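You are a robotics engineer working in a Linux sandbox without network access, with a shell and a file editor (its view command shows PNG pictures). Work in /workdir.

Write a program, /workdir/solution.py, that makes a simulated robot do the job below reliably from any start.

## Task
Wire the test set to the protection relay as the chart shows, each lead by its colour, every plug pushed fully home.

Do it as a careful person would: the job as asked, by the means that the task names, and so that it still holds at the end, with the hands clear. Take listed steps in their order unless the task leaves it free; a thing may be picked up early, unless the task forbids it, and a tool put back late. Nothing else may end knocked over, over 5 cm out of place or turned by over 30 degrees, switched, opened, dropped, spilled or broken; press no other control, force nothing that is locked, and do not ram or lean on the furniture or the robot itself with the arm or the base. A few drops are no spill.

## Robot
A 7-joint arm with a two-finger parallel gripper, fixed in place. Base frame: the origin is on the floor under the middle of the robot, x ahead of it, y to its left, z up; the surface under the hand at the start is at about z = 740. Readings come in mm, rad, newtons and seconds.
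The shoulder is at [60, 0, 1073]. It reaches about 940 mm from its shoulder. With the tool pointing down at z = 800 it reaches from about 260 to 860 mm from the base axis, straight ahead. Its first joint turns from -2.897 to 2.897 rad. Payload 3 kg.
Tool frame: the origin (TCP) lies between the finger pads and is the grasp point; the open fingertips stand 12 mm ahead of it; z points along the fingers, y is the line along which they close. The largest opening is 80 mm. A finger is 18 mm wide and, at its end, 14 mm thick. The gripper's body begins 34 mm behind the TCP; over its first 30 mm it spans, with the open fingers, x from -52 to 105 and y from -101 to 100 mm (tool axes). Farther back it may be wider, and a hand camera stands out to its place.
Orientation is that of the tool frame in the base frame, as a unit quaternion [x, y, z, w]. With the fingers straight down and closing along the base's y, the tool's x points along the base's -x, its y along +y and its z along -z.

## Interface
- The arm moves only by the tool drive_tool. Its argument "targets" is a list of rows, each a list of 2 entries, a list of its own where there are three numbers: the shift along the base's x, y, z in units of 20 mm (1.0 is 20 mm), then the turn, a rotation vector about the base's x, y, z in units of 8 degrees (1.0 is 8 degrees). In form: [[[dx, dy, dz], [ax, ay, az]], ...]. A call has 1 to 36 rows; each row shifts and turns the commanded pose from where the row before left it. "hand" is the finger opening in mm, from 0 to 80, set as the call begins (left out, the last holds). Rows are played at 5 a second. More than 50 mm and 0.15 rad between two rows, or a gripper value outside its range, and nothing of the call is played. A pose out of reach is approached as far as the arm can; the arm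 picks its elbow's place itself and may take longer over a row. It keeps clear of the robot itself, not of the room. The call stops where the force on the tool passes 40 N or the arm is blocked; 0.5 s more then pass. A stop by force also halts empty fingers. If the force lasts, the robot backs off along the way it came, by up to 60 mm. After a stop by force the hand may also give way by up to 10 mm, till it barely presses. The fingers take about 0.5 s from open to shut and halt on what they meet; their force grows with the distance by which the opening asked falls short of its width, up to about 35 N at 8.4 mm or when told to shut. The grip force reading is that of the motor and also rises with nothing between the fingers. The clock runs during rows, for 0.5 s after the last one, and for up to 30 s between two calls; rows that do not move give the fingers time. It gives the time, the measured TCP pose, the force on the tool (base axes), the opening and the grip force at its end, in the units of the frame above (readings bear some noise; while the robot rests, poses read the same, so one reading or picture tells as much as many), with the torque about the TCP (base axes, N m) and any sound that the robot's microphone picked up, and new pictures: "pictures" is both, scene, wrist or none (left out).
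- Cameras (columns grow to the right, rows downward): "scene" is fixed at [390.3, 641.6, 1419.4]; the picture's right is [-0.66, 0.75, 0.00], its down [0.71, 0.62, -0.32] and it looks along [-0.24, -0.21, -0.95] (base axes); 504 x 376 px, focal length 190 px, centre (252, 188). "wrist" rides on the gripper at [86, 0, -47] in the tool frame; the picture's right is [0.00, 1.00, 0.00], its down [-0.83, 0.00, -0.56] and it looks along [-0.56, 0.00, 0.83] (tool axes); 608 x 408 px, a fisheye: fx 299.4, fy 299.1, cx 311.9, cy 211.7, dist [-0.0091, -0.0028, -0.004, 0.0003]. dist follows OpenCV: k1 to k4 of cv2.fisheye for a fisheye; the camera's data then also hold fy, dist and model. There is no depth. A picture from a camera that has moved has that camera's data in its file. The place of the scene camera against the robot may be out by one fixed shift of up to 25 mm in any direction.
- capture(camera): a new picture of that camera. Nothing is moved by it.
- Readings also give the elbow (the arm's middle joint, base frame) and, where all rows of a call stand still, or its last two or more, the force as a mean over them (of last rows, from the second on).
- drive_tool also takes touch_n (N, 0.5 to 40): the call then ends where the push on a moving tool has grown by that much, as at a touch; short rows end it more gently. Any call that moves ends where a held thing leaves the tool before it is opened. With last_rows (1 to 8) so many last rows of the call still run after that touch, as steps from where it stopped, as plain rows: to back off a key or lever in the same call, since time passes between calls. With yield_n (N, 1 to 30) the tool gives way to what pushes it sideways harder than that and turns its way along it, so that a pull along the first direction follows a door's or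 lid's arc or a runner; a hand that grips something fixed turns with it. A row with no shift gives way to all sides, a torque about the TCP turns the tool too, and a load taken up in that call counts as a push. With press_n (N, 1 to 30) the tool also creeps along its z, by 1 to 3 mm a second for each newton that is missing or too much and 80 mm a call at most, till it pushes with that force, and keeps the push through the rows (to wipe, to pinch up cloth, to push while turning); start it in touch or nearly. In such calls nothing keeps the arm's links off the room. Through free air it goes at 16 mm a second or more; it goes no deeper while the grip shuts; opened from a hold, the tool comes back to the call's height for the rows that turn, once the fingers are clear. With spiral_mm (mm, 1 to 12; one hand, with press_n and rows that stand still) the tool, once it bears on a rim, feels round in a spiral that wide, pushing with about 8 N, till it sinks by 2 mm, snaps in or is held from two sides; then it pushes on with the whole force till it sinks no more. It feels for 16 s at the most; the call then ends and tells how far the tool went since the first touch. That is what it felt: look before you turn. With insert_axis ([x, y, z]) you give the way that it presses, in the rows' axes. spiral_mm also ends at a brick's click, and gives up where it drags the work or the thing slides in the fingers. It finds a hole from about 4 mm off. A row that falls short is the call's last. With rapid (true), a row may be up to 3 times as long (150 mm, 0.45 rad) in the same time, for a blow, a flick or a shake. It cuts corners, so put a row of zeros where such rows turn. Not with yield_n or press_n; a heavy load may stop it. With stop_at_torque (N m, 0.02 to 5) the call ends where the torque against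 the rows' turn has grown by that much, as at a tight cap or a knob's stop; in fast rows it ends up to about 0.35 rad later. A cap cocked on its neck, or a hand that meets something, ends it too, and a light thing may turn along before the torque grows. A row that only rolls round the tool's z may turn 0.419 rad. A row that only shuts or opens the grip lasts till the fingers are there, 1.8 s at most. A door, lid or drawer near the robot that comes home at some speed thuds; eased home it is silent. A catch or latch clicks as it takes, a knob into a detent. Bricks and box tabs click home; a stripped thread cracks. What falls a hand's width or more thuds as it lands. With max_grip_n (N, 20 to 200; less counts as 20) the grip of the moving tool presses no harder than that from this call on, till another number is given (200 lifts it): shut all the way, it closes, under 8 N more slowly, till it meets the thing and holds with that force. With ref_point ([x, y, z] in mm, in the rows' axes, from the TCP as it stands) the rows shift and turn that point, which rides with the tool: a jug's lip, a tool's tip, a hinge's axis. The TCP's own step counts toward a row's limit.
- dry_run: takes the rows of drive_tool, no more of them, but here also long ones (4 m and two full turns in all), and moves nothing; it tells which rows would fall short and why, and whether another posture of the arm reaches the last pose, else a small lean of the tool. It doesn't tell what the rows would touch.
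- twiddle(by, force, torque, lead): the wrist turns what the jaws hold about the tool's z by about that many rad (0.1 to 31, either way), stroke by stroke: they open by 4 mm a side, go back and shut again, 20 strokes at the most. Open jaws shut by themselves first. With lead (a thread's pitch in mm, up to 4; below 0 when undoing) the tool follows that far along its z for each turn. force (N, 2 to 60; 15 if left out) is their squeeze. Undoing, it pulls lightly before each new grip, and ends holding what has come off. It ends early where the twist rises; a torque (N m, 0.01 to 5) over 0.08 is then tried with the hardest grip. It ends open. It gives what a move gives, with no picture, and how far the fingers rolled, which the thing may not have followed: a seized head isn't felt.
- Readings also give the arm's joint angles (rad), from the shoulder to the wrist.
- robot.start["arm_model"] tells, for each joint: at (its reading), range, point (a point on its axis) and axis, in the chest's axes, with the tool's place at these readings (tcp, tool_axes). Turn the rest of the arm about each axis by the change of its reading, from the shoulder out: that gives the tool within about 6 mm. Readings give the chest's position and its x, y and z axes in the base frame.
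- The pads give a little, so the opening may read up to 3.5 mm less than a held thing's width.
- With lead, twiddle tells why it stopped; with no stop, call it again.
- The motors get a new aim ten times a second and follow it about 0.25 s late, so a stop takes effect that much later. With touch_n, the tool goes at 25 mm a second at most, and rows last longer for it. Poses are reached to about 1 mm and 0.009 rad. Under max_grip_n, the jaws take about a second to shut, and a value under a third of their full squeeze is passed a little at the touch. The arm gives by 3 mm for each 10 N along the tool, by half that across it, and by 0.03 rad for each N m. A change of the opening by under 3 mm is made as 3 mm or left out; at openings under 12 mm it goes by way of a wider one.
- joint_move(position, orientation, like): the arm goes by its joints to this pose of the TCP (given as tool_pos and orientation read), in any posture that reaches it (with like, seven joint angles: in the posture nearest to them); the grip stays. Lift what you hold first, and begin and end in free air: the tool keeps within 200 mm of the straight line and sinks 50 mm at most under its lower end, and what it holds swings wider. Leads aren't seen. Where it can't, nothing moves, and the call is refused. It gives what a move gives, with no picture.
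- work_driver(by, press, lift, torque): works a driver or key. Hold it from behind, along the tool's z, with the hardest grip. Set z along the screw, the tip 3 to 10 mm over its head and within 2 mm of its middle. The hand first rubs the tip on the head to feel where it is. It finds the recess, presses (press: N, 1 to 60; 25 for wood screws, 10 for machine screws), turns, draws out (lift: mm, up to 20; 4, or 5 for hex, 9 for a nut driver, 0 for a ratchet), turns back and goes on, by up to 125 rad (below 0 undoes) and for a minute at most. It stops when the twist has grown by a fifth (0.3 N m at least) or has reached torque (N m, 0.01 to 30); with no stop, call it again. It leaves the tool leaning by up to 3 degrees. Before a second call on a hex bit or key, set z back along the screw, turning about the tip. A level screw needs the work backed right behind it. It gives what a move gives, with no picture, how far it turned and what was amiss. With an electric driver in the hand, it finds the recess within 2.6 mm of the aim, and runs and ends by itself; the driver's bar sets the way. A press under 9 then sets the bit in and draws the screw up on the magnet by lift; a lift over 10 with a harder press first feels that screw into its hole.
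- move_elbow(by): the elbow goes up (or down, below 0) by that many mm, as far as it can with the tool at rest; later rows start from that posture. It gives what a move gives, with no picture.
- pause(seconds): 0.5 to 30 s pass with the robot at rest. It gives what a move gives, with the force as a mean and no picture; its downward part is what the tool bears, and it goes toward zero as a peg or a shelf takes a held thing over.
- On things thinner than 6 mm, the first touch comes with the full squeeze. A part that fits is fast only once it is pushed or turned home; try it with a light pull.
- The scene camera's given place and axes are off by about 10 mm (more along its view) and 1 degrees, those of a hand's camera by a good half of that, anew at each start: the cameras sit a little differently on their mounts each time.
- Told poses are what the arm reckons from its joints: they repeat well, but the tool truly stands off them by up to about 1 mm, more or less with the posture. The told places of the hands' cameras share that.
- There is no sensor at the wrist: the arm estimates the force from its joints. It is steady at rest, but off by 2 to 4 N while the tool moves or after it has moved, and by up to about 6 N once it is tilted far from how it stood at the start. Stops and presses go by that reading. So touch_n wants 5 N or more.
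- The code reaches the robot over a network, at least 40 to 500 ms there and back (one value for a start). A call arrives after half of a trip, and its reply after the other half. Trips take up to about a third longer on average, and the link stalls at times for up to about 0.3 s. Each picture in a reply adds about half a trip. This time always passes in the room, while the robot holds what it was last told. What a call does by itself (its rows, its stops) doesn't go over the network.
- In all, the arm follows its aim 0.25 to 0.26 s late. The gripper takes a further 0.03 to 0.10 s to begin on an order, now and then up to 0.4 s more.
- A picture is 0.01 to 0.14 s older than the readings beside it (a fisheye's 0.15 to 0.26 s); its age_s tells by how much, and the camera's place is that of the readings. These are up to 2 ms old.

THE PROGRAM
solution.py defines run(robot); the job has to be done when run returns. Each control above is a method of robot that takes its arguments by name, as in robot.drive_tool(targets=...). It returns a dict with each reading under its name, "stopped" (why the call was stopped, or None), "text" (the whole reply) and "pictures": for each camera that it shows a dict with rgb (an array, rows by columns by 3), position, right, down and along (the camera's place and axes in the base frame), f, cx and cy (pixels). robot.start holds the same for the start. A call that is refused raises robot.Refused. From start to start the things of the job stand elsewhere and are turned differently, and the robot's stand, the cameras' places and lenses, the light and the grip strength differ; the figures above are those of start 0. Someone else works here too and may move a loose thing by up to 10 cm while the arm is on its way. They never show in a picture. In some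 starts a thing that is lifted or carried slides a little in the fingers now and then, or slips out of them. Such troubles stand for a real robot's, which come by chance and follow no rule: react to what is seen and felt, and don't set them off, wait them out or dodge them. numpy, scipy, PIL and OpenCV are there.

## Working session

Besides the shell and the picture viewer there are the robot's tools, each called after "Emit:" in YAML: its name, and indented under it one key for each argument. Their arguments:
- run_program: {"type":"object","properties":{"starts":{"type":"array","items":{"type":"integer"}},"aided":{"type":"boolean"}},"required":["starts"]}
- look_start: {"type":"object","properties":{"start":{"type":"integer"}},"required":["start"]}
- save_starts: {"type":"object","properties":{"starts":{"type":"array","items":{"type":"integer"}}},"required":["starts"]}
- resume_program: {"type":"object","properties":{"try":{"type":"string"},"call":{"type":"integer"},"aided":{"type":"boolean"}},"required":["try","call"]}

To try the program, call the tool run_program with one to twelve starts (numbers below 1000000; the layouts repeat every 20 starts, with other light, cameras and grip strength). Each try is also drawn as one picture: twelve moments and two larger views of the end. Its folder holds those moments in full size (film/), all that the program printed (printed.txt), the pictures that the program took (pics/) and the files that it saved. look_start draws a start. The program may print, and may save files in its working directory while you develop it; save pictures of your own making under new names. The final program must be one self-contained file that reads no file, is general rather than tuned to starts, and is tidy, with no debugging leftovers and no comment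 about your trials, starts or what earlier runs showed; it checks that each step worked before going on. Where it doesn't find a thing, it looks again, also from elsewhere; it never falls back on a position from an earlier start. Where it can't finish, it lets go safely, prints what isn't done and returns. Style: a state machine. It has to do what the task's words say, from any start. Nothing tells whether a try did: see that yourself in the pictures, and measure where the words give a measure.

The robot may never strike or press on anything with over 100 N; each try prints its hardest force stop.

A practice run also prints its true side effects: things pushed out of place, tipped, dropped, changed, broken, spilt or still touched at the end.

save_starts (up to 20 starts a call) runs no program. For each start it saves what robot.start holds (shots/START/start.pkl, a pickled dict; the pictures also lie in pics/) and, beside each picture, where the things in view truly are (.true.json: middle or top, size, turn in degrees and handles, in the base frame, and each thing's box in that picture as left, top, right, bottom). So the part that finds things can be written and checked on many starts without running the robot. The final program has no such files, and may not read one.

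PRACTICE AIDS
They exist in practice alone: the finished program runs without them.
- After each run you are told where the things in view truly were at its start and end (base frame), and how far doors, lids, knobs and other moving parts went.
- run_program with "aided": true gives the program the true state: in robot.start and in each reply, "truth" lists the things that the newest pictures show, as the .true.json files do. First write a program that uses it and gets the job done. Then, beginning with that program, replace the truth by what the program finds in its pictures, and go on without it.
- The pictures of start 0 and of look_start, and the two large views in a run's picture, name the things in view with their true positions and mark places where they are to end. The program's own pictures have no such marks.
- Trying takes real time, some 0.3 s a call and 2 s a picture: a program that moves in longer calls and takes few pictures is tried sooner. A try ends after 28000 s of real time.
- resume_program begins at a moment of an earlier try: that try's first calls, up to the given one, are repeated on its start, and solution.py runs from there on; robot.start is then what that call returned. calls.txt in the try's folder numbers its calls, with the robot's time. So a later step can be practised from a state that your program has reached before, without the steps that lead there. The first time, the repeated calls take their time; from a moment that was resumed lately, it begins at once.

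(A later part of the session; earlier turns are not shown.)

```bash
cd /workdir; cat src/f_grasp.py src/f_plan.py src/g_arm.py
```

```text
# ---------------------------------------------------------------- choosing a grip

CAMERA_PLACE = np.array([86.3, 0.0, -47.3])     # in the tool's frame
TILT = 12.0             # the usual lean: lifts the hand's front over the cases, keeps the camera off the bench
HOME_DEPTH = 13.5       # from the panel to the middle of a plug that is fully home
CORD_LENGTH = 450.0
MOVE_COST = 7.0         # of a grip that only serves to move a plug to a better place
HAND_BODY = np.concatenate([
    grid([-24, 0, 24], np.linspace(-101, 101, 21), [-34]),
    grid([-30, 30], np.linspace(-101, 101, 11), [-60, -90]),
    grid([-52], [-30, 0, 30], [-55, -90]),
    grid([72, 96], [-18, 0, 18], [-40]), grid([106], [-18, 0, 18], [-54, -75])])


def fingertip_drop(tilt):
    """How far the fingers' lowest edge lies under the TCP."""
    return 12 * np.cos(np.radians(tilt)) + 9 * abs(np.sin(np.radians(tilt)))


def finger_points(gap):
    """Points on the outside of both fingers, in the tool's frame."""
    one = np.concatenate([grid([-9, 0, 9], [0, 7, 14], [12, 0]), grid([-10, 10], [12, 19, 26], [-16]),
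                          grid([-11, 11], [20, 29, 38], [-30])]) + [0, gap / 2, 0]
    return np.concatenate([one, one * [1, -1, 1]])


def seated_plug(colour, case, index):
    return Plug(colour, case.socket(index) - HOME_DEPTH * heading(case.yaw), case.yaw)


def same_plug(one, other):
    return other is not None and one.colour == other.colour and np.linalg.norm(one.centre - other.centre) < 11


def resting_spots(middle, step, front, back=-230.0):
    """A grid of places on the free part of the bench, between these distances ahead of the sockets."""
    return middle.at(*grid(np.arange(front, back, -step), np.arange(-300.0, 381.0, step), [PLUG_HALF - SOCKET_HEIGHT]).T)


@dataclass
class Grip:
    plug: Plug
    point: np.ndarray       # the place on the lead that comes between the fingers
    along: float            # how far that is along the lead from the plug's middle, toward its tip
    yaw: float
    tilt: float
    gap: float
    position: np.ndarray    # of the TCP
    cost: float
    direct: bool = False    # fit to put the plug in with
    pull_back: float = 0.0  # how far to draw the plug out from under cords before lifting it

    @property
    def axes(self):
        return hand_axes(self.yaw, self.tilt)

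    @property
    def on_cord(self):
        return self.along < PLUG_TAIL

    @property
    def widths(self):
        """The least and the most that the opening may read when the fingers hold what they should."""
        if self.on_cord:
            return 1.2, 5.2
        return (10.3, 12.8) if PLUG_REAR < self.along < PLUG_SHOULDER else (3.0, 12.8)


class Clutter:
    """What lies on the bench and sticks out of the cases, as far as the hand has to mind it."""

    def __init__(self, views, loose, seated, cases, bench, failed):
        self.views, self.loose, self.seated, self.cases, self.bench = views, loose, seated, cases, bench
        self.failed = failed
        self.middle = between(*cases)

    def cords_near(self, points, margin):
        """The places round these points (2 mm apart) over which there is a cord, each at the least height it can have.

        Gives them with their colours. Loose plugs are left out.
        """
        low, high = points.min(0) - margin, points.max(0) + margin
        places = grid(np.arange(low[0], high[0], 2.0), np.arange(low[1], high[1], 2.0), [self.bench])
        places = places[cdist(places[:, :2], points[:, :2]).min(1) < margin]
        cells = places[:, None] + np.outer([2.0, 6.0, 10.0, 14.0, 19.0, 24.0, 30.0, 36.0, 42.0], UP)
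        votes = steep_labels(self.views, cells)
        for plug in self.loose:
            if plug.match > 0 and plug.distance(points).min() < margin + 60:
                nearest = min(self.views, key=lambda view: np.linalg.norm(view.position - plug.centre))
                for view, vote in zip(self.views, votes):
                    mine = vote == plug.colour
                    rim = 2.0 * view.focal[0] / np.linalg.norm(view.position - plug.centre)
                    mine[mine] = outline_distance(view, plug.parts(), view.project(cells[mine])) < rim
                    vote[mine] = BARE if view is nearest else HIDDEN
        taken = (votes < BARE).any(0) & ~(votes == BARE).any(0)
        rows = np.flatnonzero(taken.any(1))
        levels = taken[rows].argmax(1)
        votes = votes[:, rows, levels]
        return cells[rows, levels], votes[(votes < BARE).argmax(0), np.arange(len(rows))]

    def clearance(self, position, axes, gap, without):
        """How far the hand, coming straight down to this pose, stays from the cases and from plugs."""
        points = position + np.concatenate([HAND_BODY, finger_points(gap)]) @ axes.T
        room = min(case.distance(points).min() for case in self.cases) - 2.0
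        for plug in self.seated + self.loose:
            if np.linalg.norm(plug.centre - position) < 170 and not same_plug(plug, without):
                raised = points.copy()
                raised[:, 2] = np.maximum(points[:, 2], plug.centre[2])
                stiff_cord = 22.0 if plug.centre[2] > self.bench + 30 else 0.0
                room = min(room, plug.distance(raised, stiff_cord).min())
        return room

    def within_reach(self, point, yaw):
        turn = wrap(yaw - self.middle.yaw)
        return (-100 < turn < 150 and -110 < turn + wrap(self.middle.yaw - bearing(point)) < 170
                and 290 < np.linalg.norm(point[:2]) < 870)

    def grip_at(self, plug, point, along, yaw, tilt, gap, lowest, cords):
        """The grip whose fingertips come down to the height lowest, costed by what is in their way; None if none fits."""
        if not self.within_reach(point, yaw):
            return None
        axes = hand_axes(yaw, tilt)
        position = point + axes[:, 2] * (lowest + fingertip_drop(tilt) - point[2]) / axes[2, 2]
        room = self.clearance(position, axes, gap, plug)
        if room < 0.5:
            return None
        x, y, _ = np.abs((cords - point) @ frame(yaw)).T
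        height = cords[:, 2] - lowest
        beside = np.where(x < 11.5, y - gap / 2, np.inf)
        trodden = 0.3 if point[2] < self.bench + 2 * CORD_RADIUS + 0.5 else np.where(height > 7, 0.2, 0.05)
        weights = np.select([beside < 0.5, beside < 14, beside < 4 + 0.85 * height], [0.5, trodden, 0.05])
        cost = (weights.sum() + max(0.0, 3 - room) + 0.06 * abs(tilt - TILT) + 0.01 * abs(wrap(yaw - self.middle.yaw))
                + sum(8.0 for place in self.failed if np.linalg.norm(place - point) < 9))
        return Grip(plug, point, along, yaw, tilt, gap, position, cost)

    def plug_grips(self, plug):
        """The ways to take a lying plug itself, the best first."""
        cords, _ = self.cords_near(plug.at(np.array([-25.0, 0.0, 25.0])), 52.0)
        on_plug = (cords - plug.centre) @ frame(plug.yaw)
        across = on_plug[(np.abs(on_plug[:, 1]) < 4) & (on_plug[:, 0] < PLUG_TIP + 2), 0]
        found = []
        places = [*product((-10.0, -13.0, -7.0, -4.0, -1.0, 4.0, -18.0, -26.0, 21.0), (0, -8, 8, -16, 16, -25, 25)),
                  *product((-5.0,), (-35, 35, -45, 45))]
        for (along, skew), backward, (tilt, play) in product(places, (0, 180), ((TILT, 8.0), (TILT, 5.0), (20.0, 7.0))):
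            width = 2 * PLUG_HALF if -29 < along < 20 else 8.0
            gap = width / np.cos(np.radians(skew)) + 20 * np.tan(np.radians(abs(skew))) + play
            point = plug.at(along)
            lowest = max(self.bench, point[2] - PLUG_HALF - 3) + 0.8
            grip = self.grip_at(plug, point, along, wrap(plug.yaw + skew + backward), tilt, gap, lowest, cords)
            if grip:
                ahead = across[across > along]
                grip.direct = -13 <= along <= -1 and not backward
                grip.pull_back = PLUG_TIP + 8 - ahead.min() if len(ahead) > 2 else 0.0
                grip.cost += 0.003 * skew ** 2 + 0.02 * abs(skew) + 0.3 * (8 - play) + 0.03 * grip.pull_back
                grip.cost += 0.12 * abs(along + 9) if grip.direct else MOVE_COST + 0.05 * abs(along + 4)
                found.append(grip)
        return sorted(found, key=lambda grip: grip.cost)

    def cord_grips(self, plug, cord, lengths):
        """The ways to take the cord that leads to a plug. lengths: how far each of its points is from the plug."""
        if len(cord) < 5:
            return []
        cords, colours = self.cords_near(cord, 50.0)
        seen = np.sum([labels_at(view, cord) == plug.colour for view in self.views], 0)
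        found = []
        for i in range(1, len(cord) - 2, 2):
            if seen[i - 1:i + 2].min() < 2 or cord[i, 2] > self.bench + 28:
                continue
            itself = (colours == plug.colour) & (cdist(cords[:, :2], cord[max(i - 4, 0):i + 5, :2]).min(1) < 4.4)
            others = cords[~itself & (np.linalg.norm(cords - cord[i], axis=1) < 70)]
            way = bearing(cord[max(i - 2, 0)] - cord[i + 2])
            lowest = max(self.bench - 0.5, cord[i, 2] - 9)
            for backward, skew, tilt in product((0, 180), (0, -20, 20), (6.0, 16.0)):
                grip = self.grip_at(plug, cord[i], PLUG_TAIL - lengths[i], wrap(way + skew + backward), tilt,
                                    13 + 0.35 * abs(skew), lowest, others)
                if grip:
                    grip.cost += MOVE_COST + 1.5 + 0.05 * abs(skew) + 0.02 * lengths[i]
                    found.append(grip)
        return found

    def grips(self, plug, partner):
        """All ways to take hold of a loose plug, the best first. partner: the lead's other plug, if that is known."""
        found = self.plug_grips(plug) if plug.match > 0 else []
        if not found or found[0].cost > MOVE_COST + 1.5:
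            if plug.match > 0:
                cord = trace_cord(self.views, plug, self.bench, 220.0)
                found += self.cord_grips(plug, cord, CORD_STEP * np.arange(len(cord)))
            if partner is not None and min([grip.cost for grip in found], default=np.inf) > MOVE_COST + 5:
                cord = trace_cord(self.views, partner, self.bench, CORD_LENGTH - 60)
                lengths = CORD_LENGTH - CORD_STEP * np.arange(len(cord))
                found += self.cord_grips(plug, cord[lengths < 250][::-1], lengths[lengths < 250][::-1])
        return sorted(found, key=lambda grip: grip.cost)

    def resting_place(self, grip, start, tether):
        """Where to take the gripped point from start, and the hand's yaw there, to leave the plug free to be picked up.

        A plug that is held by its cord trails behind. tether: the lead's other plug, if that is seated.
        """
        plug, middle = grip.plug, self.middle
        targets = middle.at(*grid(np.arange(30.0 - WORK_DEPTH, -79.0, 12.0), np.arange(-300.0, 381.0, 12.0), [0]).T)
        targets[:, 2] = self.bench + (CORD_RADIUS if grip.on_cord else PLUG_HALF)
        shifts = np.linalg.norm((targets - start)[:, :2], axis=1)
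        if grip.on_cord:
            span = np.linalg.norm((plug.centre - grip.point)[:2])
            ways = (plug.centre - targets) * [1, 1, 0]
            pulled = np.linalg.norm(ways, axis=1) - span
            yaws = np.degrees(np.arctan2(ways[:, 1], ways[:, 0]))
            hands = middle.yaw + np.clip(wrap(grip.yaw - middle.yaw) + wrap(yaws - bearing(plug.centre - grip.point)), -80, 120)
            costs = 0.3 * np.maximum(35 - pulled, 0) + 0.04 * (shifts - pulled)
        else:
            span = -grip.along
            backward = abs(wrap(grip.yaw - plug.yaw)) > 90
            hands = np.full(len(targets), middle.yaw + 125.0 * backward)
            yaws = hands + 180.0 * backward
            costs = np.zeros(len(targets))
        centres = targets + span * heading(yaws)
        ahead, left, _ = middle.local(centres).T
        costs += (0.015 * shifts + 0.2 * np.maximum(ahead + np.where(np.abs(left) < 300, 135, 90), 0)
                  + 0.3 * np.maximum(-290 - ahead, 0) + 0.05 * np.maximum(np.abs(wrap(yaws - middle.yaw)) - 60, 0)
                  + 0.5 * np.maximum(310 - np.linalg.norm(targets[:, :2], axis=1), 0))
        if tether is not None:
            costs += 0.3 * np.maximum(np.linalg.norm(targets - tether.centre, axis=1) - CORD_LENGTH - grip.along + 30, 0)
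        best = np.argsort(costs)[:200]
        cords, colours = self.cords_near(centres[best], 45.0)
        cords = cords[colours != plug.colour]
        for i in best:
            x, y, _ = ((cords - centres[i]) @ frame(yaws[i])).T
            costs[i] += 0.08 * np.sum((np.abs(x + 8) < 18) & (np.abs(y) < 27)) + 0.06 * np.sum((np.abs(x) < 35) & (np.abs(y) < 8))
            costs[i] += 50 * (self.clearance(targets[i] + 9 * UP, hand_axes(hands[i], grip.tilt), 24.0, plug) < 3)
            costs[i] += sum(20 for other in self.loose if not same_plug(other, plug)
                            and other.distance(centres[i] + np.outer([-25, -10, 5, 25], heading(yaws[i]))).min() < 24)
        i = best[costs[best].argmin()]
        return targets[i], hands[i]


# ---------------------------------------------------------------- the order of the leads

def ramp(value, zero, one):
    return np.clip((value - zero) / (one - zero), 0.0, 1.0)


def blocked_by(home, points):
    """How much (0 to 1) a seated plug keeps the hand's wide body from coming down to these points."""
    ahead, left, _ = np.moveaxis((points - home.centre) @ home.axes, -1, 0)
    return ramp(ahead, -90.0, -62.0) * ramp(np.abs(left), 120.0, 95.0)


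class Drape:
    """How a wired lead lies: straight out of both plugs, then in a V with its tip toward the robot."""
    STIFF, LEG = 25.0, 192.0

    def __init__(self, homes, middle):
        self.homes, self.middle = homes, middle
        right, left = sorted((middle.local(home.at(PLUG_TAIL - self.STIFF))[:2] for home in homes), key=lambda p: p[1])
        depth = np.sqrt(max(self.LEG ** 2 - np.sum((left - right) ** 2) / 4, 0.0))
        tip = (left + right) / 2 - [depth, 0.0]
        self.line = np.concatenate([np.linspace(right, tip, 24), np.linspace(tip, left, 24)])

    def encloses(self, points):
        ahead, left, _ = np.moveaxis(self.middle.local(points), -1, 0)
        return ahead > np.interp(left, self.line[:, 1], self.line[:, 0], np.inf, np.inf)

    def hindrance(self, points):
        """How much it is in the way of taking plugs at these points: round them, over them or beside the hand."""
        distances = cdist(self.middle.local(points)[:, :2], self.line).min(1)
        return (0.6 * self.encloses(points) + 2.0 * ramp(distances, 36.0, 16.0)
                + 3.0 * np.max([blocked_by(home, points) for home in self.homes], 0))


def plan_order(loose, drapes, wired, move_costs, covered, begun):
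    """The order in which the loose leads hinder each other least, and the plugs that had better be moved before.

    covered[a, b]: lead b lies on lead a. The leads that are begun come first.
    """
    leads = sorted({plug.colour for plug in loose})
    points, spots = np.array([plug.at(-8.0) for plug in loose]), resting_spots(drapes[0].middle, 20.0, -120.0)
    ranks = np.array(list(permutations(range(len(leads)))))
    before = ranks[:, :, None] < ranks[:, None, :]
    earlier = before[:, :, [leads.index(plug.colour) for plug in loose]].swapaxes(1, 2).astype(float)
    as_they_lie = (earlier * np.transpose([drapes[c].hindrance(points) for c in leads])).sum(2)
    at_spots = earlier @ [drapes[c].hindrance(spots) for c in leads] + sum(drape.hindrance(spots) for drape in wired)
    if_moved = move_costs + (at_spots + 0.01 * cdist(points[:, :2], spots[:, :2])).min(2)
    costs = (np.minimum(as_they_lie, if_moved).sum(1) + 0.05 * as_they_lie.sum(1)
             + 2.0 * (before * covered[np.ix_(leads, leads)]).sum((1, 2)) + 100 * ranks @ np.isin(leads, begun))
    best = costs.argmin()
    return ([leads[i] for i in ranks[best].argsort()],
            [plug for plug, gain in zip(loose, as_they_lie[best] - if_moved[best]) if gain > 0])


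def second_trouble(first, home, second):
    """What seating a lead's first plug at home does to its second: (wherever that lies, for its nearness to the cases)."""
    ahead, left, _ = (second.at(-8.0) - home.centre) @ home.axes
    from_first = (second.centre - first.centre) @ home.axes[:, 1]
    swept_over = left * from_first < 0
    swung_round = ramp(abs(left), 150.0, 280.0) * ramp(ahead, -115.0, -65.0)
    return (4.0 * ramp(abs(left), 50.0, 25.0) + 2.0 * swept_over + 0.006 * abs(left),
            3.0 * (blocked_by(home, second.at(-8.0)) + swung_round))

# ---------------------------------------------------------------- the arm

STILL = [[0.0, 0.0, 0.0], [0.0, 0.0, 0.0]]


class Arm:
    """Straight moves of the tool through given poses, and the newest readings."""

    def __init__(self, robot):
        self.robot = robot
        self.reply = robot.start

    @property
    def position(self):
        return np.array(self.reply["tool_pos"], float)

    @property
    def axes(self):
        return Rotation.from_quat(self.reply["orientation"]).as_matrix()

    @property
    def gap(self):
        return self.reply["finger_gap"]

    def drive(self, rows, **options):
        self.reply = self.robot.drive_tool(targets=rows, **options)
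        return not self.reply["stopped"]

    def rows_to(self, poses, step):
        position, axes, rows = self.position, self.axes, []
        for goal, goal_axes in poses:
            goal_axes = axes if goal_axes is None else goal_axes
            shift = goal - position
            turn = Rotation.from_matrix(goal_axes @ axes.T).as_rotvec(degrees=True)
            count = int(np.ceil(max(np.linalg.norm(shift) / step, np.linalg.norm(turn) / 7.5, 1)))
            rows += [[(shift / count / 20).tolist(), (turn / count / 8).tolist()]] * count
            position, axes = goal, goal_axes
        return rows

    def move(self, *poses, step=40.0, settle=0, **options):
        """Go through the poses (position, axes or None) at step mm a row. True if the tool got there."""
        rows = self.rows_to(poses, step) + [STILL] * settle
        while len(rows) > 36:
            if not self.drive(rows[:30], **{k: v for k, v in options.items() if k != "pictures"}):
                return False
            rows = rows[30:]
        return self.drive(rows, **options) and np.linalg.norm(self.position - poses[-1][0]) < 4

    def swing_to(self, position, axes):
        """Go by the joints, in free air, into the posture with the elbow up."""
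        turn = np.radians(bearing(position))
        roll = np.radians(-wrap(bearing(axes[:, 1]) - 90 - bearing(position)))
        try:
            self.reply = self.robot.joint_move(position=position.tolist(), like=[turn, 0.3, 0.0, 2.1, 0.0, 0.7, roll],
                                               orientation=Rotation.from_matrix(axes).as_quat().tolist())
        except self.robot.Refused:
            self.move((position, axes))

    def elbow_astray(self):
        joints = self.reply["joint angles"]
        return abs(joints[2]) > 0.7 or abs(wrap(np.degrees(joints[0]) - bearing(self.position))) > 40

    def heard(self, sound):
        return any(line.startswith("heard") and sound in line for line in self.reply["text"].splitlines())

    def push(self, way, force, **options):
        """Press along way with this force. True if something snapped in."""
        self.drive([STILL] * 9, press_n=force, insert_axis=way.tolist(), **options)
        return self.heard("snap")

    def set_gap(self, gap):
        self.drive([STILL] * 2, hand=gap)

    def picture_from(self, *poses, **options):
        self.move(*poses, settle=2, pictures="wrist", **options)
        if self.reply["stopped"] or "wrist" not in (self.reply.get("pictures") or {}):
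            self.reply = {**self.reply, **self.robot.capture(camera="wrist")}
        return self.reply["pictures"]["wrist"]
```

```bash
cd /workdir; cat src/h_job.py src/z_dev.py
```

```text
# ---------------------------------------------------------------- the job

TEST_SET, RELAY = 0, 1
CASE_NAMES = ("test set", "relay")
MAX_STATES = 700
CARRY_HEIGHT = 88.0     # of a carried plug over the bench: above the seated ones
PUSH = 29.0             # N


def note(*words):
    pass


class Wiring:
    """The state machine. Each state is a method that does one step, checks it and returns the next state."""

    def __init__(self, robot):
        self.arm = Arm(robot)
        self.mount = np.zeros(6)
        self.bench = BENCH_Z
        self.cases = None
        self.socket_views = []
        self.sockets = {}           # (colour, case) -> socket index
        self.seated = set()         # (colour, case)
        self.faults = [0.0] * len(COLOURS)
        self.patience = 5.0         # faults after which a lead is left until the others are done
        self.failed = []            # places at which a grip came to nothing
        self.doubtful = []          # seated plugs that are to be pressed again
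        self.views = []
        self.loose = []
        self.grip = None
        self.goal = None            # (colour, case) of the plug in work
        self.holding = False
        self.held = None            # the held plug's middle and axis in the tool's frame
        self.problem = None

    def run(self):
        state = self.search
        for _ in range(MAX_STATES):
            note(state.__name__)
            state = state()
            if state is None:
                return
        self.problem = "it took too many steps"
        self.finish()

    # ------------------------------------------------------------ looking

    @property
    def middle(self):
        return between(*self.cases)

    def look(self, camera, yaw, tilt, **options):
        """A picture with the camera at this place, which is well above the cases."""
        axes = hand_axes(yaw, tilt)
        position = camera - axes @ CAMERA_PLACE
        position[:2] *= min(1.0, 790.0 / np.linalg.norm(position[:2]))
        self.rise()
        if self.arm.elbow_astray() and min(position[2], self.arm.position[2]) > self.bench + 185:
            self.arm.swing_to(position, axes)
        return View(self.arm.picture_from((position, axes), **options), self.mount)

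    def look_down(self, spot, height):
        view = self.look(spot * [1, 1, 0] + (self.bench + height) * UP, self.middle.yaw, -15.0, hand=0)
        view.labels = label_pixels(view, self.cases, (self.arm.position, self.arm.axes), self.arm.gap)
        return view

    def rise(self, height=112.0):
        """Take the fingers straight up until they are above the cases."""
        missing = self.bench + height - self.arm.position[2]
        if missing > 5:
            self.arm.move((self.arm.position + missing * UP, None), step=30.0)

    def region(self, centre, ahead, left):
        """A grid of points at the height of a lying plug, round a centre."""
        ahead, left = np.meshgrid(np.arange(*ahead, 2.0), np.arange(*left, 2.0), indexing="ij")
        return Case(centre, self.middle.yaw).at(ahead, left, self.bench + PLUG_HALF - centre[2])

    def clutter(self):
        seated = [self.plug_at_home(end) for end in self.seated]
        return Clutter(self.views, self.loose, seated, self.cases, self.bench, self.failed)

    def plug_at_home(self, end):
        return seated_plug(end[0], self.cases[end[1]], self.sockets[end])

    def open_ends(self, colour):
        return [(colour, which) for which in (TEST_SET, RELAY) if (colour, which) not in self.seated]

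    def seated_end(self, colour):
        return next((self.plug_at_home(end) for end in self.seated if end[0] == colour), None)

    def partner(self, plug):
        """The other plug of the same lead, if it is known."""
        return self.seated_end(plug.colour) or next((p for p in self.loose if p.colour == plug.colour and p is not plug), None)

    def fault(self, colour, what, weight=1.0):
        self.faults[colour] += weight
        print(f"{COLOURS[colour]} lead: {what}")

    # ------------------------------------------------------------ getting to know the bench

    def search(self):
        """Find both instruments, from the start's picture or by looking round."""
        test_set = find_test_set(View(self.arm.reply["pictures"]["wrist"], self.mount))
        start = bearing(self.arm.position)
        for reach, yaw in product((360.0, 460.0), sorted(range(-80, 81, 40), key=lambda y: abs(y - start))):
            if test_set is None:
                test_set = find_test_set(self.look(reach * heading(yaw) + (self.bench + 290) * UP, yaw, 15.0, hand=80))
            if test_set is not None:
                for left in (-140.0, -280.0, 140.0):
                    view = self.look(test_set.at(-220.0, left, 200.0), test_set.yaw, 12.0, hand=80)
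                    test_set = find_test_set(view) or test_set
                    relay = find_relay(view, test_set)
                    if relay is not None:
                        self.cases = [test_set, relay]
                        return self.calibrate
                test_set = None
        self.problem = "the test set and the relay were not found"
        return self.finish

    def calibrate(self):
        """See the sockets with the hand turned in several ways; that gives their places and the camera's."""
        for back in (-140.0, -160.0):
            for which, left, turn, tilt in ((0, -70, 30, 28), (0, 70, -30, 5), (1, 0, 0, 30), (1, 70, -30, 10), (1, -70, 30, 0)):
                case = self.cases[which]
                self.socket_views.append(self.look(case.at(back, left, 105.0 if tilt > 20 else 135.0), case.yaw + turn, tilt))
            mount, cases, error = calibrate(self.socket_views, self.cases, self.mount)
            note(mount.round(2), error)
            if error < 0.8:
                self.mount, self.cases = mount, cases
                self.bench = cases[0].centre[2] - SOCKET_HEIGHT
                return self.read_chart
        self.problem = "the sockets could not be measured"
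        return self.finish

    def read_chart(self):
        """The chart names a relay terminal for each colour; on the test set a lead goes to the ring of its colour."""
        middle, relay = self.middle, self.cases[RELAY]
        numerals = relay_numerals(self.socket_views[2], relay)
        for ahead, left in ((-50, 0), (-90, 0), (-50, -80), (-50, 80), (-130, 0)):
            view = self.look(middle.at(ahead, left, 220.0), middle.yaw, 45.0)
            terminals = match_numerals(chart_numerals(view, middle.yaw), numerals)
            if terminals is not None:
                for colour, terminal in enumerate(terminals):
                    self.sockets[colour, TEST_SET], self.sockets[colour, RELAY] = colour, terminal
                print("chart:", ", ".join(f"{name} to {t + 1}" for name, t in zip(COLOURS, terminals)))
                return self.touch_bench
            numerals = relay_numerals(self.look(relay.at(-150.0 + ahead / 5, left / 4, 105.0), relay.yaw, 30.0), relay)
        self.problem = "the chart could not be read"
        return self.finish

    def touch_bench(self):
        """Feel the bench at a bare spot: that fixes all heights better than the pictures can."""
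        middle = self.middle
        self.views = [self.look_down(middle.at(-190.0, left, 0.0), 270.0) for left in (-130.0, 130.0)]
        spots = self.region(middle.centre, (-220, -90), (-340, 340))
        bare = (steep_labels(self.views, spots - 4 * UP) == BARE).any(0)
        room = cv2.distanceTransform(np.pad(bare, 1).astype(np.uint8), cv2.DIST_L2, 3)[1:-1, 1:-1]
        spot = spots[np.unravel_index(room.argmax(), room.shape)] * [1, 1, 0] + (self.bench + fingertip_drop(TILT)) * UP
        axes = hand_axes(middle.yaw, TILT)
        self.arm.move((spot + 100 * UP, axes), (spot + 12 * UP, axes))
        self.arm.move((spot - 6 * UP, axes), step=2.0, touch_n=6)
        felt = self.arm.position[2] - fingertip_drop(TILT)
        note(f"bench seen {self.bench:.1f} felt {felt:.1f}", self.arm.reply["contact_force"])
        if self.arm.reply["stopped"] and abs(felt - self.bench) < 4:
            self.bench = felt
            self.mount, self.cases, _ = calibrate(self.socket_views, self.cases, self.mount, felt)
        self.rise()
        return self.survey

    # ------------------------------------------------------------ choosing the next plug

    def survey(self):
        """Look over the bench and choose the next plug, and whether it goes to its socket or out of the way."""
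        wanted = [c for c in range(len(COLOURS)) if self.open_ends(c) and self.faults[c] < self.patience]
        if not wanted:
            return self.inspect
        middle = self.middle
        region = self.region(middle.centre, (-WORK_DEPTH, CASE_DEPTH), (-WORK_HALF_WIDTH, WORK_HALF_WIDTH))
        first = [(-160, 260), (-195, 0), (-240, -240)][::1 if middle.local(self.arm.position)[1] > 0 else -1]
        aside = 25.0 * heading(137.0 * sum(self.faults))
        self.views = []
        for places in (first, [(-130, -130), (-300, 130)], [(-70, 380), (-110, 130), (-320, -130), (-100, -360)]):
            self.views += [self.look_down(middle.at(ahead, left, 0.0) + aside * (places is not first), 270.0)
                           for ahead, left in places]
            self.loose = [plug for c in wanted for plug in find_plugs(self.views, c, region, len(self.open_ends(c)))]
            if len(self.loose) == sum(len(self.open_ends(c)) for c in wanted):
                break
        self.loose += self.hidden_plugs(wanted)
        choices = self.choices()
        if not choices:
            for colour in wanted:
                self.fault(colour, "no place was found at which it can be taken", 3.0)
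            return self.survey
        _, self.grip, self.goal = min(choices, key=lambda choice: choice[0])
        return self.look_closely

    def hidden_plugs(self, colours):
        """A plug that cannot be seen is taken to lie where its cord is lost from sight."""
        hidden = []
        for colour in colours:
            known = [plug for plug in self.loose + [self.seated_end(colour)] if plug and plug.colour == colour]
            if len(known) == 1:
                cord = trace_cord(self.views, known[0], self.bench, CORD_LENGTH)
                way = bearing(cord[-1] - cord[max(len(cord) - 6, 0)])
                hidden.append(Plug(colour, cord[-1] + (CORD_LENGTH + 35 - CORD_STEP * len(cord)) * heading(way), way))
        return hidden

    def choices(self):
        """(cost, grip, end) for each thing that may be done next; end is None where a plug is only to be moved.

        A lead that is begun is finished first. No plug is seated over a loose one, which is moved away before.
        """
        clutter, middle, choices = self.clutter(), self.middle, []
        best = {id(plug): next(iter(clutter.grips(plug, self.partner(plug))), None) for plug in self.loose}
        waiting = self.covered_leads()
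        for plug in self.loose:
            grip, partner, ends = best[id(plug)], self.partner(plug), self.open_ends(plug.colour)
            note(COLOURS[plug.colour], middle.local(plug.centre).round().tolist(), round(wrap(plug.yaw - middle.yaw)),
                 f"match {plug.match:.2f}", grip and f"cost {grip.cost:.1f}", plug.colour in waiting)
            for end in ends if grip else ():
                home = self.plug_at_home(end)
                under = [best[id(other)] for other in self.loose if other is not plug and best[id(other)]
                         and hangs_over(home, other.at(10.0 if other is partner else -10.0))]
                cost = grip.cost + 2 * self.faults[plug.colour] + MOVE_COST * len(under)
                if len(ends) == 2:
                    other_home = self.plug_at_home((plug.colour, 1 - end[1]))
                    cost += 25 + 15 * (plug.colour in waiting) + 0.012 * abs(middle.local(plug.centre)[1])
                    cost += MOVE_COST * sum(other.colour != plug.colour and hangs_over(other_home, other.at(-10.0))
                                            for other in self.loose)
                    if partner is not None:
                        crossed = (plug.centre - partner.centre) @ (home.centre - other_home.centre) < 0
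                        cost += 2 * crossed + 0.04 * max(np.linalg.norm(home.centre - partner.centre) - 320, 0)
                choices.append((cost, under[0], None) if under and grip.direct else (cost, grip, end))
        return choices

    def covered_leads(self):
        """The loose leads that would drag another loose one along, as that lies over them nearer to their plugs."""
        first = np.full((len(COLOURS), len(COLOURS)), np.inf)
        for plug in self.loose:
            if plug.match > 0:
                cord = trace_cord(self.views, plug, self.bench, 220.0)
                for upper, along in covers(self.views, plug.colour, cord).items():
                    first[plug.colour, upper] = min(first[plug.colour, upper], along)
        return {lower for lower, upper in np.argwhere(first < first.T).tolist() if self.open_ends(upper)}

    def look_closely(self):
        """From straight above: measure the chosen plug and what lies round it."""
        seen, spot = self.grip.plug, self.grip.point
        view = self.look_down(spot, 190.0)
        self.views.append(view)
        plug, measured = seen, seen.match > 0 and np.linalg.norm(seen.centre - spot) < 90
        if measured:
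            plug = settle_plug(self.views, seen, self.partner(seen), most=4)
            measured = outline_match([view], plug) > 0.55
            if not measured and not self.grip.on_cord:
                self.fault(seen.colour, "its plug is not where it was seen")
                self.failed.append(spot)
                return self.survey
            self.loose = [plug if other is seen else other for other in self.loose]
        grips = [grip for grip in self.clutter().grips(plug, self.partner(plug))
                 if (measured or grip.on_cord) and np.linalg.norm(grip.point - spot) < 120]
        if not grips:
            self.fault(seen.colour, "there is no room for the hand at its plug")
            self.failed.append(spot)
            return self.survey
        self.grip = grips[0]
        g = self.grip
        note(COLOURS[plug.colour], self.goal, self.middle.local(plug.centre).round(1), f"yaw {wrap(plug.yaw - self.middle.yaw):.0f} pitch {plug.pitch:.0f} match {plug.match:.2f}",
             f"along {g.along} skew {wrap(g.yaw - plug.yaw):.0f} tilt {g.tilt} gap {g.gap:.0f} cost {g.cost:.1f} pull {g.pull_back:.0f}")
        return self.grasp

    # ------------------------------------------------------------ handling a plug

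    def come_down(self, position, axes, gap):
        """Lower the open fingers gently to a pose. Gives how far above it they stopped."""
        if self.arm.move((position * [1, 1, 0] + (self.bench + 112) * UP, axes), hand=gap):
            self.arm.move((position * [1, 1, 0] + (self.bench + 72) * UP, axes), step=20.0)
        if not self.arm.reply["stopped"]:
            self.arm.move((position, axes), step=5.0, touch_n=8)
        return float(np.linalg.norm(self.arm.position - position))

    def grasp(self):
        """Come down round the plug or its cord, shut, and check the width of what is held."""
        arm, grip, plug = self.arm, self.grip, self.grip.plug
        short = self.come_down(grip.position, grip.axes, grip.gap)
        note("short", round(short, 1), "gap", arm.gap, arm.reply["contact_force"])
        if short > 5.5:
            self.fault(plug.colour, "the hand met something on its way down")
            self.failed.append(grip.point)
            self.rise()
            return self.survey
        arm.set_gap(0)
        note("shut", arm.gap)
        if not grip.widths[0] < arm.gap < grip.widths[1]:
            self.fault(plug.colour, f"the fingers shut to {arm.gap:.0f} mm, not on the lead alone")
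            self.failed.append(grip.point)
            return self.let_go
        self.holding = True
        if not (grip.direct and self.goal):
            return self.put_down
        lying = abs(plug.centre[2] - self.bench - PLUG_HALF) < 1.8 and abs(plug.pitch) < 3
        pinch = grip.point * [1, 1, 0] + (self.bench + PLUG_HALF) * UP if lying else grip.point
        way = frame(grip.yaw, 0.0 if lying else plug.pitch)[:, 0]
        self.held = ((pinch - grip.along * way - arm.position) @ arm.axes * [1, 0, 1], way @ arm.axes)
        return self.carry

    def pose_for(self, centre, yaw):
        """The tool's pose that brings the held plug's middle to this place, the plug level if the hand can lean so."""
        middle, way = self.held
        axes = hand_axes(yaw, np.clip(np.degrees(np.arctan2(way[2], -way[0])), 9.0, 24.0))
        return centre - axes @ middle, axes

    def lift(self, height):
        """Draw the held plug out from under cords. Gives the poses that then take it up and away from the cases."""
        arm, grip, middle = self.arm, self.grip, self.middle
        if grip.pull_back:
            raised = arm.position + 6 * UP
            arm.move((raised, None), (raised - grip.pull_back * heading(grip.plug.yaw), None), step=6.0, touch_n=10)
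            grip.pull_back = 0.0
        position = arm.position * [1, 1, 0] + (self.bench + height) * UP
        too_near = middle.local(position)[0] + 85
        return [(position, None)] + [(position - too_near * middle.axes[:, 0], None)] * bool(too_near > 0)

    def carry(self):
        """Bring the plug over the seated ones and down in front of its socket."""
        arm, home = self.arm, self.plug_at_home(self.goal)
        above = self.pose_for(home.at(-45.0) + (CARRY_HEIGHT - SOCKET_HEIGHT) * UP, home.yaw)
        arrived = (arm.move(*self.lift(above[0][2] - self.bench), above, step=20.0)
                   and arm.move(self.pose_for(home.at(-27.0), home.yaw), step=10.0))
        note("gap", arm.gap, arm.reply["contact_force"])
        if arm.gap < self.grip.widths[0]:
            self.fault(home.colour, "the plug slipped in the fingers")
            return self.put_down if arm.gap > 1.2 else self.let_go
        if not arrived:
            self.fault(home.colour, "the plug could not be brought to its socket")
            return self.put_down
        return self.insert

    def insert(self):
        """Feel the plug into its socket and push it until it snaps home."""
        arm, home = self.arm, self.plug_at_home(self.goal)
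        goal, axes = self.pose_for(home.centre, home.yaw)
        way = heading(home.yaw)
        arm.move((goal, axes), step=4.0, touch_n=6)
        first = (arm.position - goal) @ home.axes
        snapped = arm.heard("snap")
        if (arm.position - goal) @ way < -14:
            snapped = arm.push(way, PUSH, spiral_mm=6) or snapped
        for _ in range(2):
            if not snapped and (arm.position - goal) @ way > -16:
                snapped = arm.push(way, PUSH)
        depth = (arm.position - goal) @ way
        note("touch", first.round(1), "end", ((arm.position - goal) @ home.axes).round(1), "snap", snapped, "gap", arm.gap, arm.reply["contact_force"])
        if snapped and depth > -8:
            self.seated.add(self.goal)
            return self.let_go
        self.fault(home.colour, "the plug did not go home")
        arm.move((arm.position - max(depth + 34, 10) * way, None), step=5.0)
        return self.put_down

    def put_down(self):
        """Lay the held plug on a free spot, or drag it there by its cord."""
        arm, grip = self.arm, self.grip
        target, yaw = self.clutter().resting_place(grip, arm.position, self.seated_end(grip.plug.colour))
        note("to", self.middle.local(target).round(), round(yaw - self.middle.yaw))
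        axes = hand_axes(yaw, grip.tilt)
        lowest = self.bench + 1.5 + fingertip_drop(grip.tilt)
        position = target + axes[:, 2] * (lowest - target[2]) / axes[2, 2]
        if grip.on_cord:
            arm.move((arm.position + 15 * UP, None), ((arm.position + position) / 2 + 40 * UP, axes),
                     (position + 15 * UP, axes), step=10.0, touch_n=11)
        else:
            height = CARRY_HEIGHT if arm.position[2] > self.bench + 40 else 55.0
            arm.move(*self.lift(height), (position * [1, 1, 0] + (self.bench + height) * UP, axes),
                     (position + 25 * UP, axes), step=15.0)
        note("left", (arm.position - position).round(), arm.gap, arm.reply["contact_force"])
        arm.move((arm.position * [1, 1, 0] + lowest * UP, None), step=5.0, touch_n=6)
        self.faults[grip.plug.colour] += 0.5
        return self.let_go

    def let_go(self):
        self.arm.set_gap(max(self.arm.gap + 9.5, 14.0))
        self.holding = False
        self.rise()
        return self.survey

    # ------------------------------------------------------------ the end

    def inspect(self):
        """Look along both rows from above, and note the plugs that are not plainly home."""
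        self.doubtful = []
        for which, case in enumerate(self.cases):
            views = [self.look_down(case.at(-50.0, left, 0.0), 200.0) for left in (55.0, -55.0)]
            for end in sorted(end for end in self.seated if end[1] == which):
                home = self.plug_at_home(end)
                fit = fit_plug(views, home, np.array([[*home.axes[:, 0], 0, 0], [*home.axes[:, 1], 0, 0]]), [0.05, 0.5])
                out = (home.centre - fit.centre) @ home.axes[:, 0]
                note(end, round(out, 1), round(fit.match, 2))
                if out > 1.5 or fit.match < 0.7:
                    self.doubtful.append((end, float(np.clip(out, 0.0, 6.0))))
        return self.press

    def press(self):
        """Take hold of a doubtful plug in its socket and push it home; if it is not there, it is loose again."""
        if not self.doubtful:
            return self.review
        arm = self.arm
        end, out = self.doubtful.pop()
        home = self.plug_at_home(end)
        position = home.at(-12.0 - out / 2) + (fingertip_drop(TILT) - PLUG_HALF + 0.8) * UP
        short = self.come_down(position, hand_axes(home.yaw, TILT), 21.0)
        if short < 6:
            arm.set_gap(0)
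            if arm.gap > 9:
                note("pressed", end, arm.push(heading(home.yaw), PUSH), ((arm.position - position) @ home.axes).round(1))
            else:
                self.fault(end[0], "its plug has come out again")
                self.seated.remove(end)
        self.let_go()
        return self.press

    def review(self):
        """Go back to the leads that are not done, unless they have failed too often."""
        self.patience = 18.0
        if any(self.open_ends(c) and self.faults[c] < self.patience for c in range(len(COLOURS))):
            self.failed = []
            return self.survey
        return self.finish

    def finish(self):
        """Leave the hand empty and clear of the work, and say what is not done."""
        if self.holding:
            self.put_down()
            self.let_go()
        self.rise(200.0)
        missing = [f"{name} lead at the {CASE_NAMES[which]}" for colour, name in enumerate(COLOURS)
                   for which in (TEST_SET, RELAY) if (colour, which) not in self.seated]
        if missing:
            print("Not done:", "; ".join(missing) + (f" ({self.problem})" if self.problem else ""))
        else:
            print("All six leads are wired as the chart shows, every plug home.")
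        return None


def run(robot):
    Wiring(robot).run()

import pickle as _pk, time as _tm, builtins as _bi, os as _os
_LOG=open('notes.txt','w'); _J=[]; _N=[0]; _T0=_tm.time()
def note(*w):
    _LOG.write(f"[{_N[0]} {_J[0].arm.reply.get('t',0):.0f}s] "+' '.join(str(x) for x in w)+'\n'); _LOG.flush()
def print(*w):
    note('!!',*w); _bi.print(*w)
class _Rob:
    def __init__(s,r): s._r=r
    def __getattr__(s,k):
        f=getattr(s._r,k)
        if k in('start','Refused'): return f
        def g(**kw):
            r=f(**kw); _N[0]+=1
            if r.get('pictures'):
                j=_J[0]; _os.makedirs('rec',exist_ok=True)
                _pk.dump(dict(r=r,mount=j.mount,cases=j.cases and [(c.centre,c.yaw) for c in j.cases],bench=j.bench,held=j.held,goal=j.goal,seated=set(j.seated),state=_J[1]),open(f'rec/{_N[0]:04d}.pkl','wb'))
            if r.get('stopped') and 'touch_n' not in kw and 'press_n' not in kw: note('STOP',r['stopped'],r['contact_force'])
            for l in r['text'].split('\n'):
                if l.startswith('heard') and 'snap' not in l or 'out of reach' in l: note('TXT',l)
            return r
        return g
_n0=note
def note(*w):
    if len(w)==1 and hasattr(Wiring,str(w[0])): _J[1]=w[0]
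    _n0(*w)
def run(robot):
    j=Wiring(_Rob(robot)); _J[:]=[j,'']; j.run()
    _bi.print('wall',round(_tm.time()-_T0))
```

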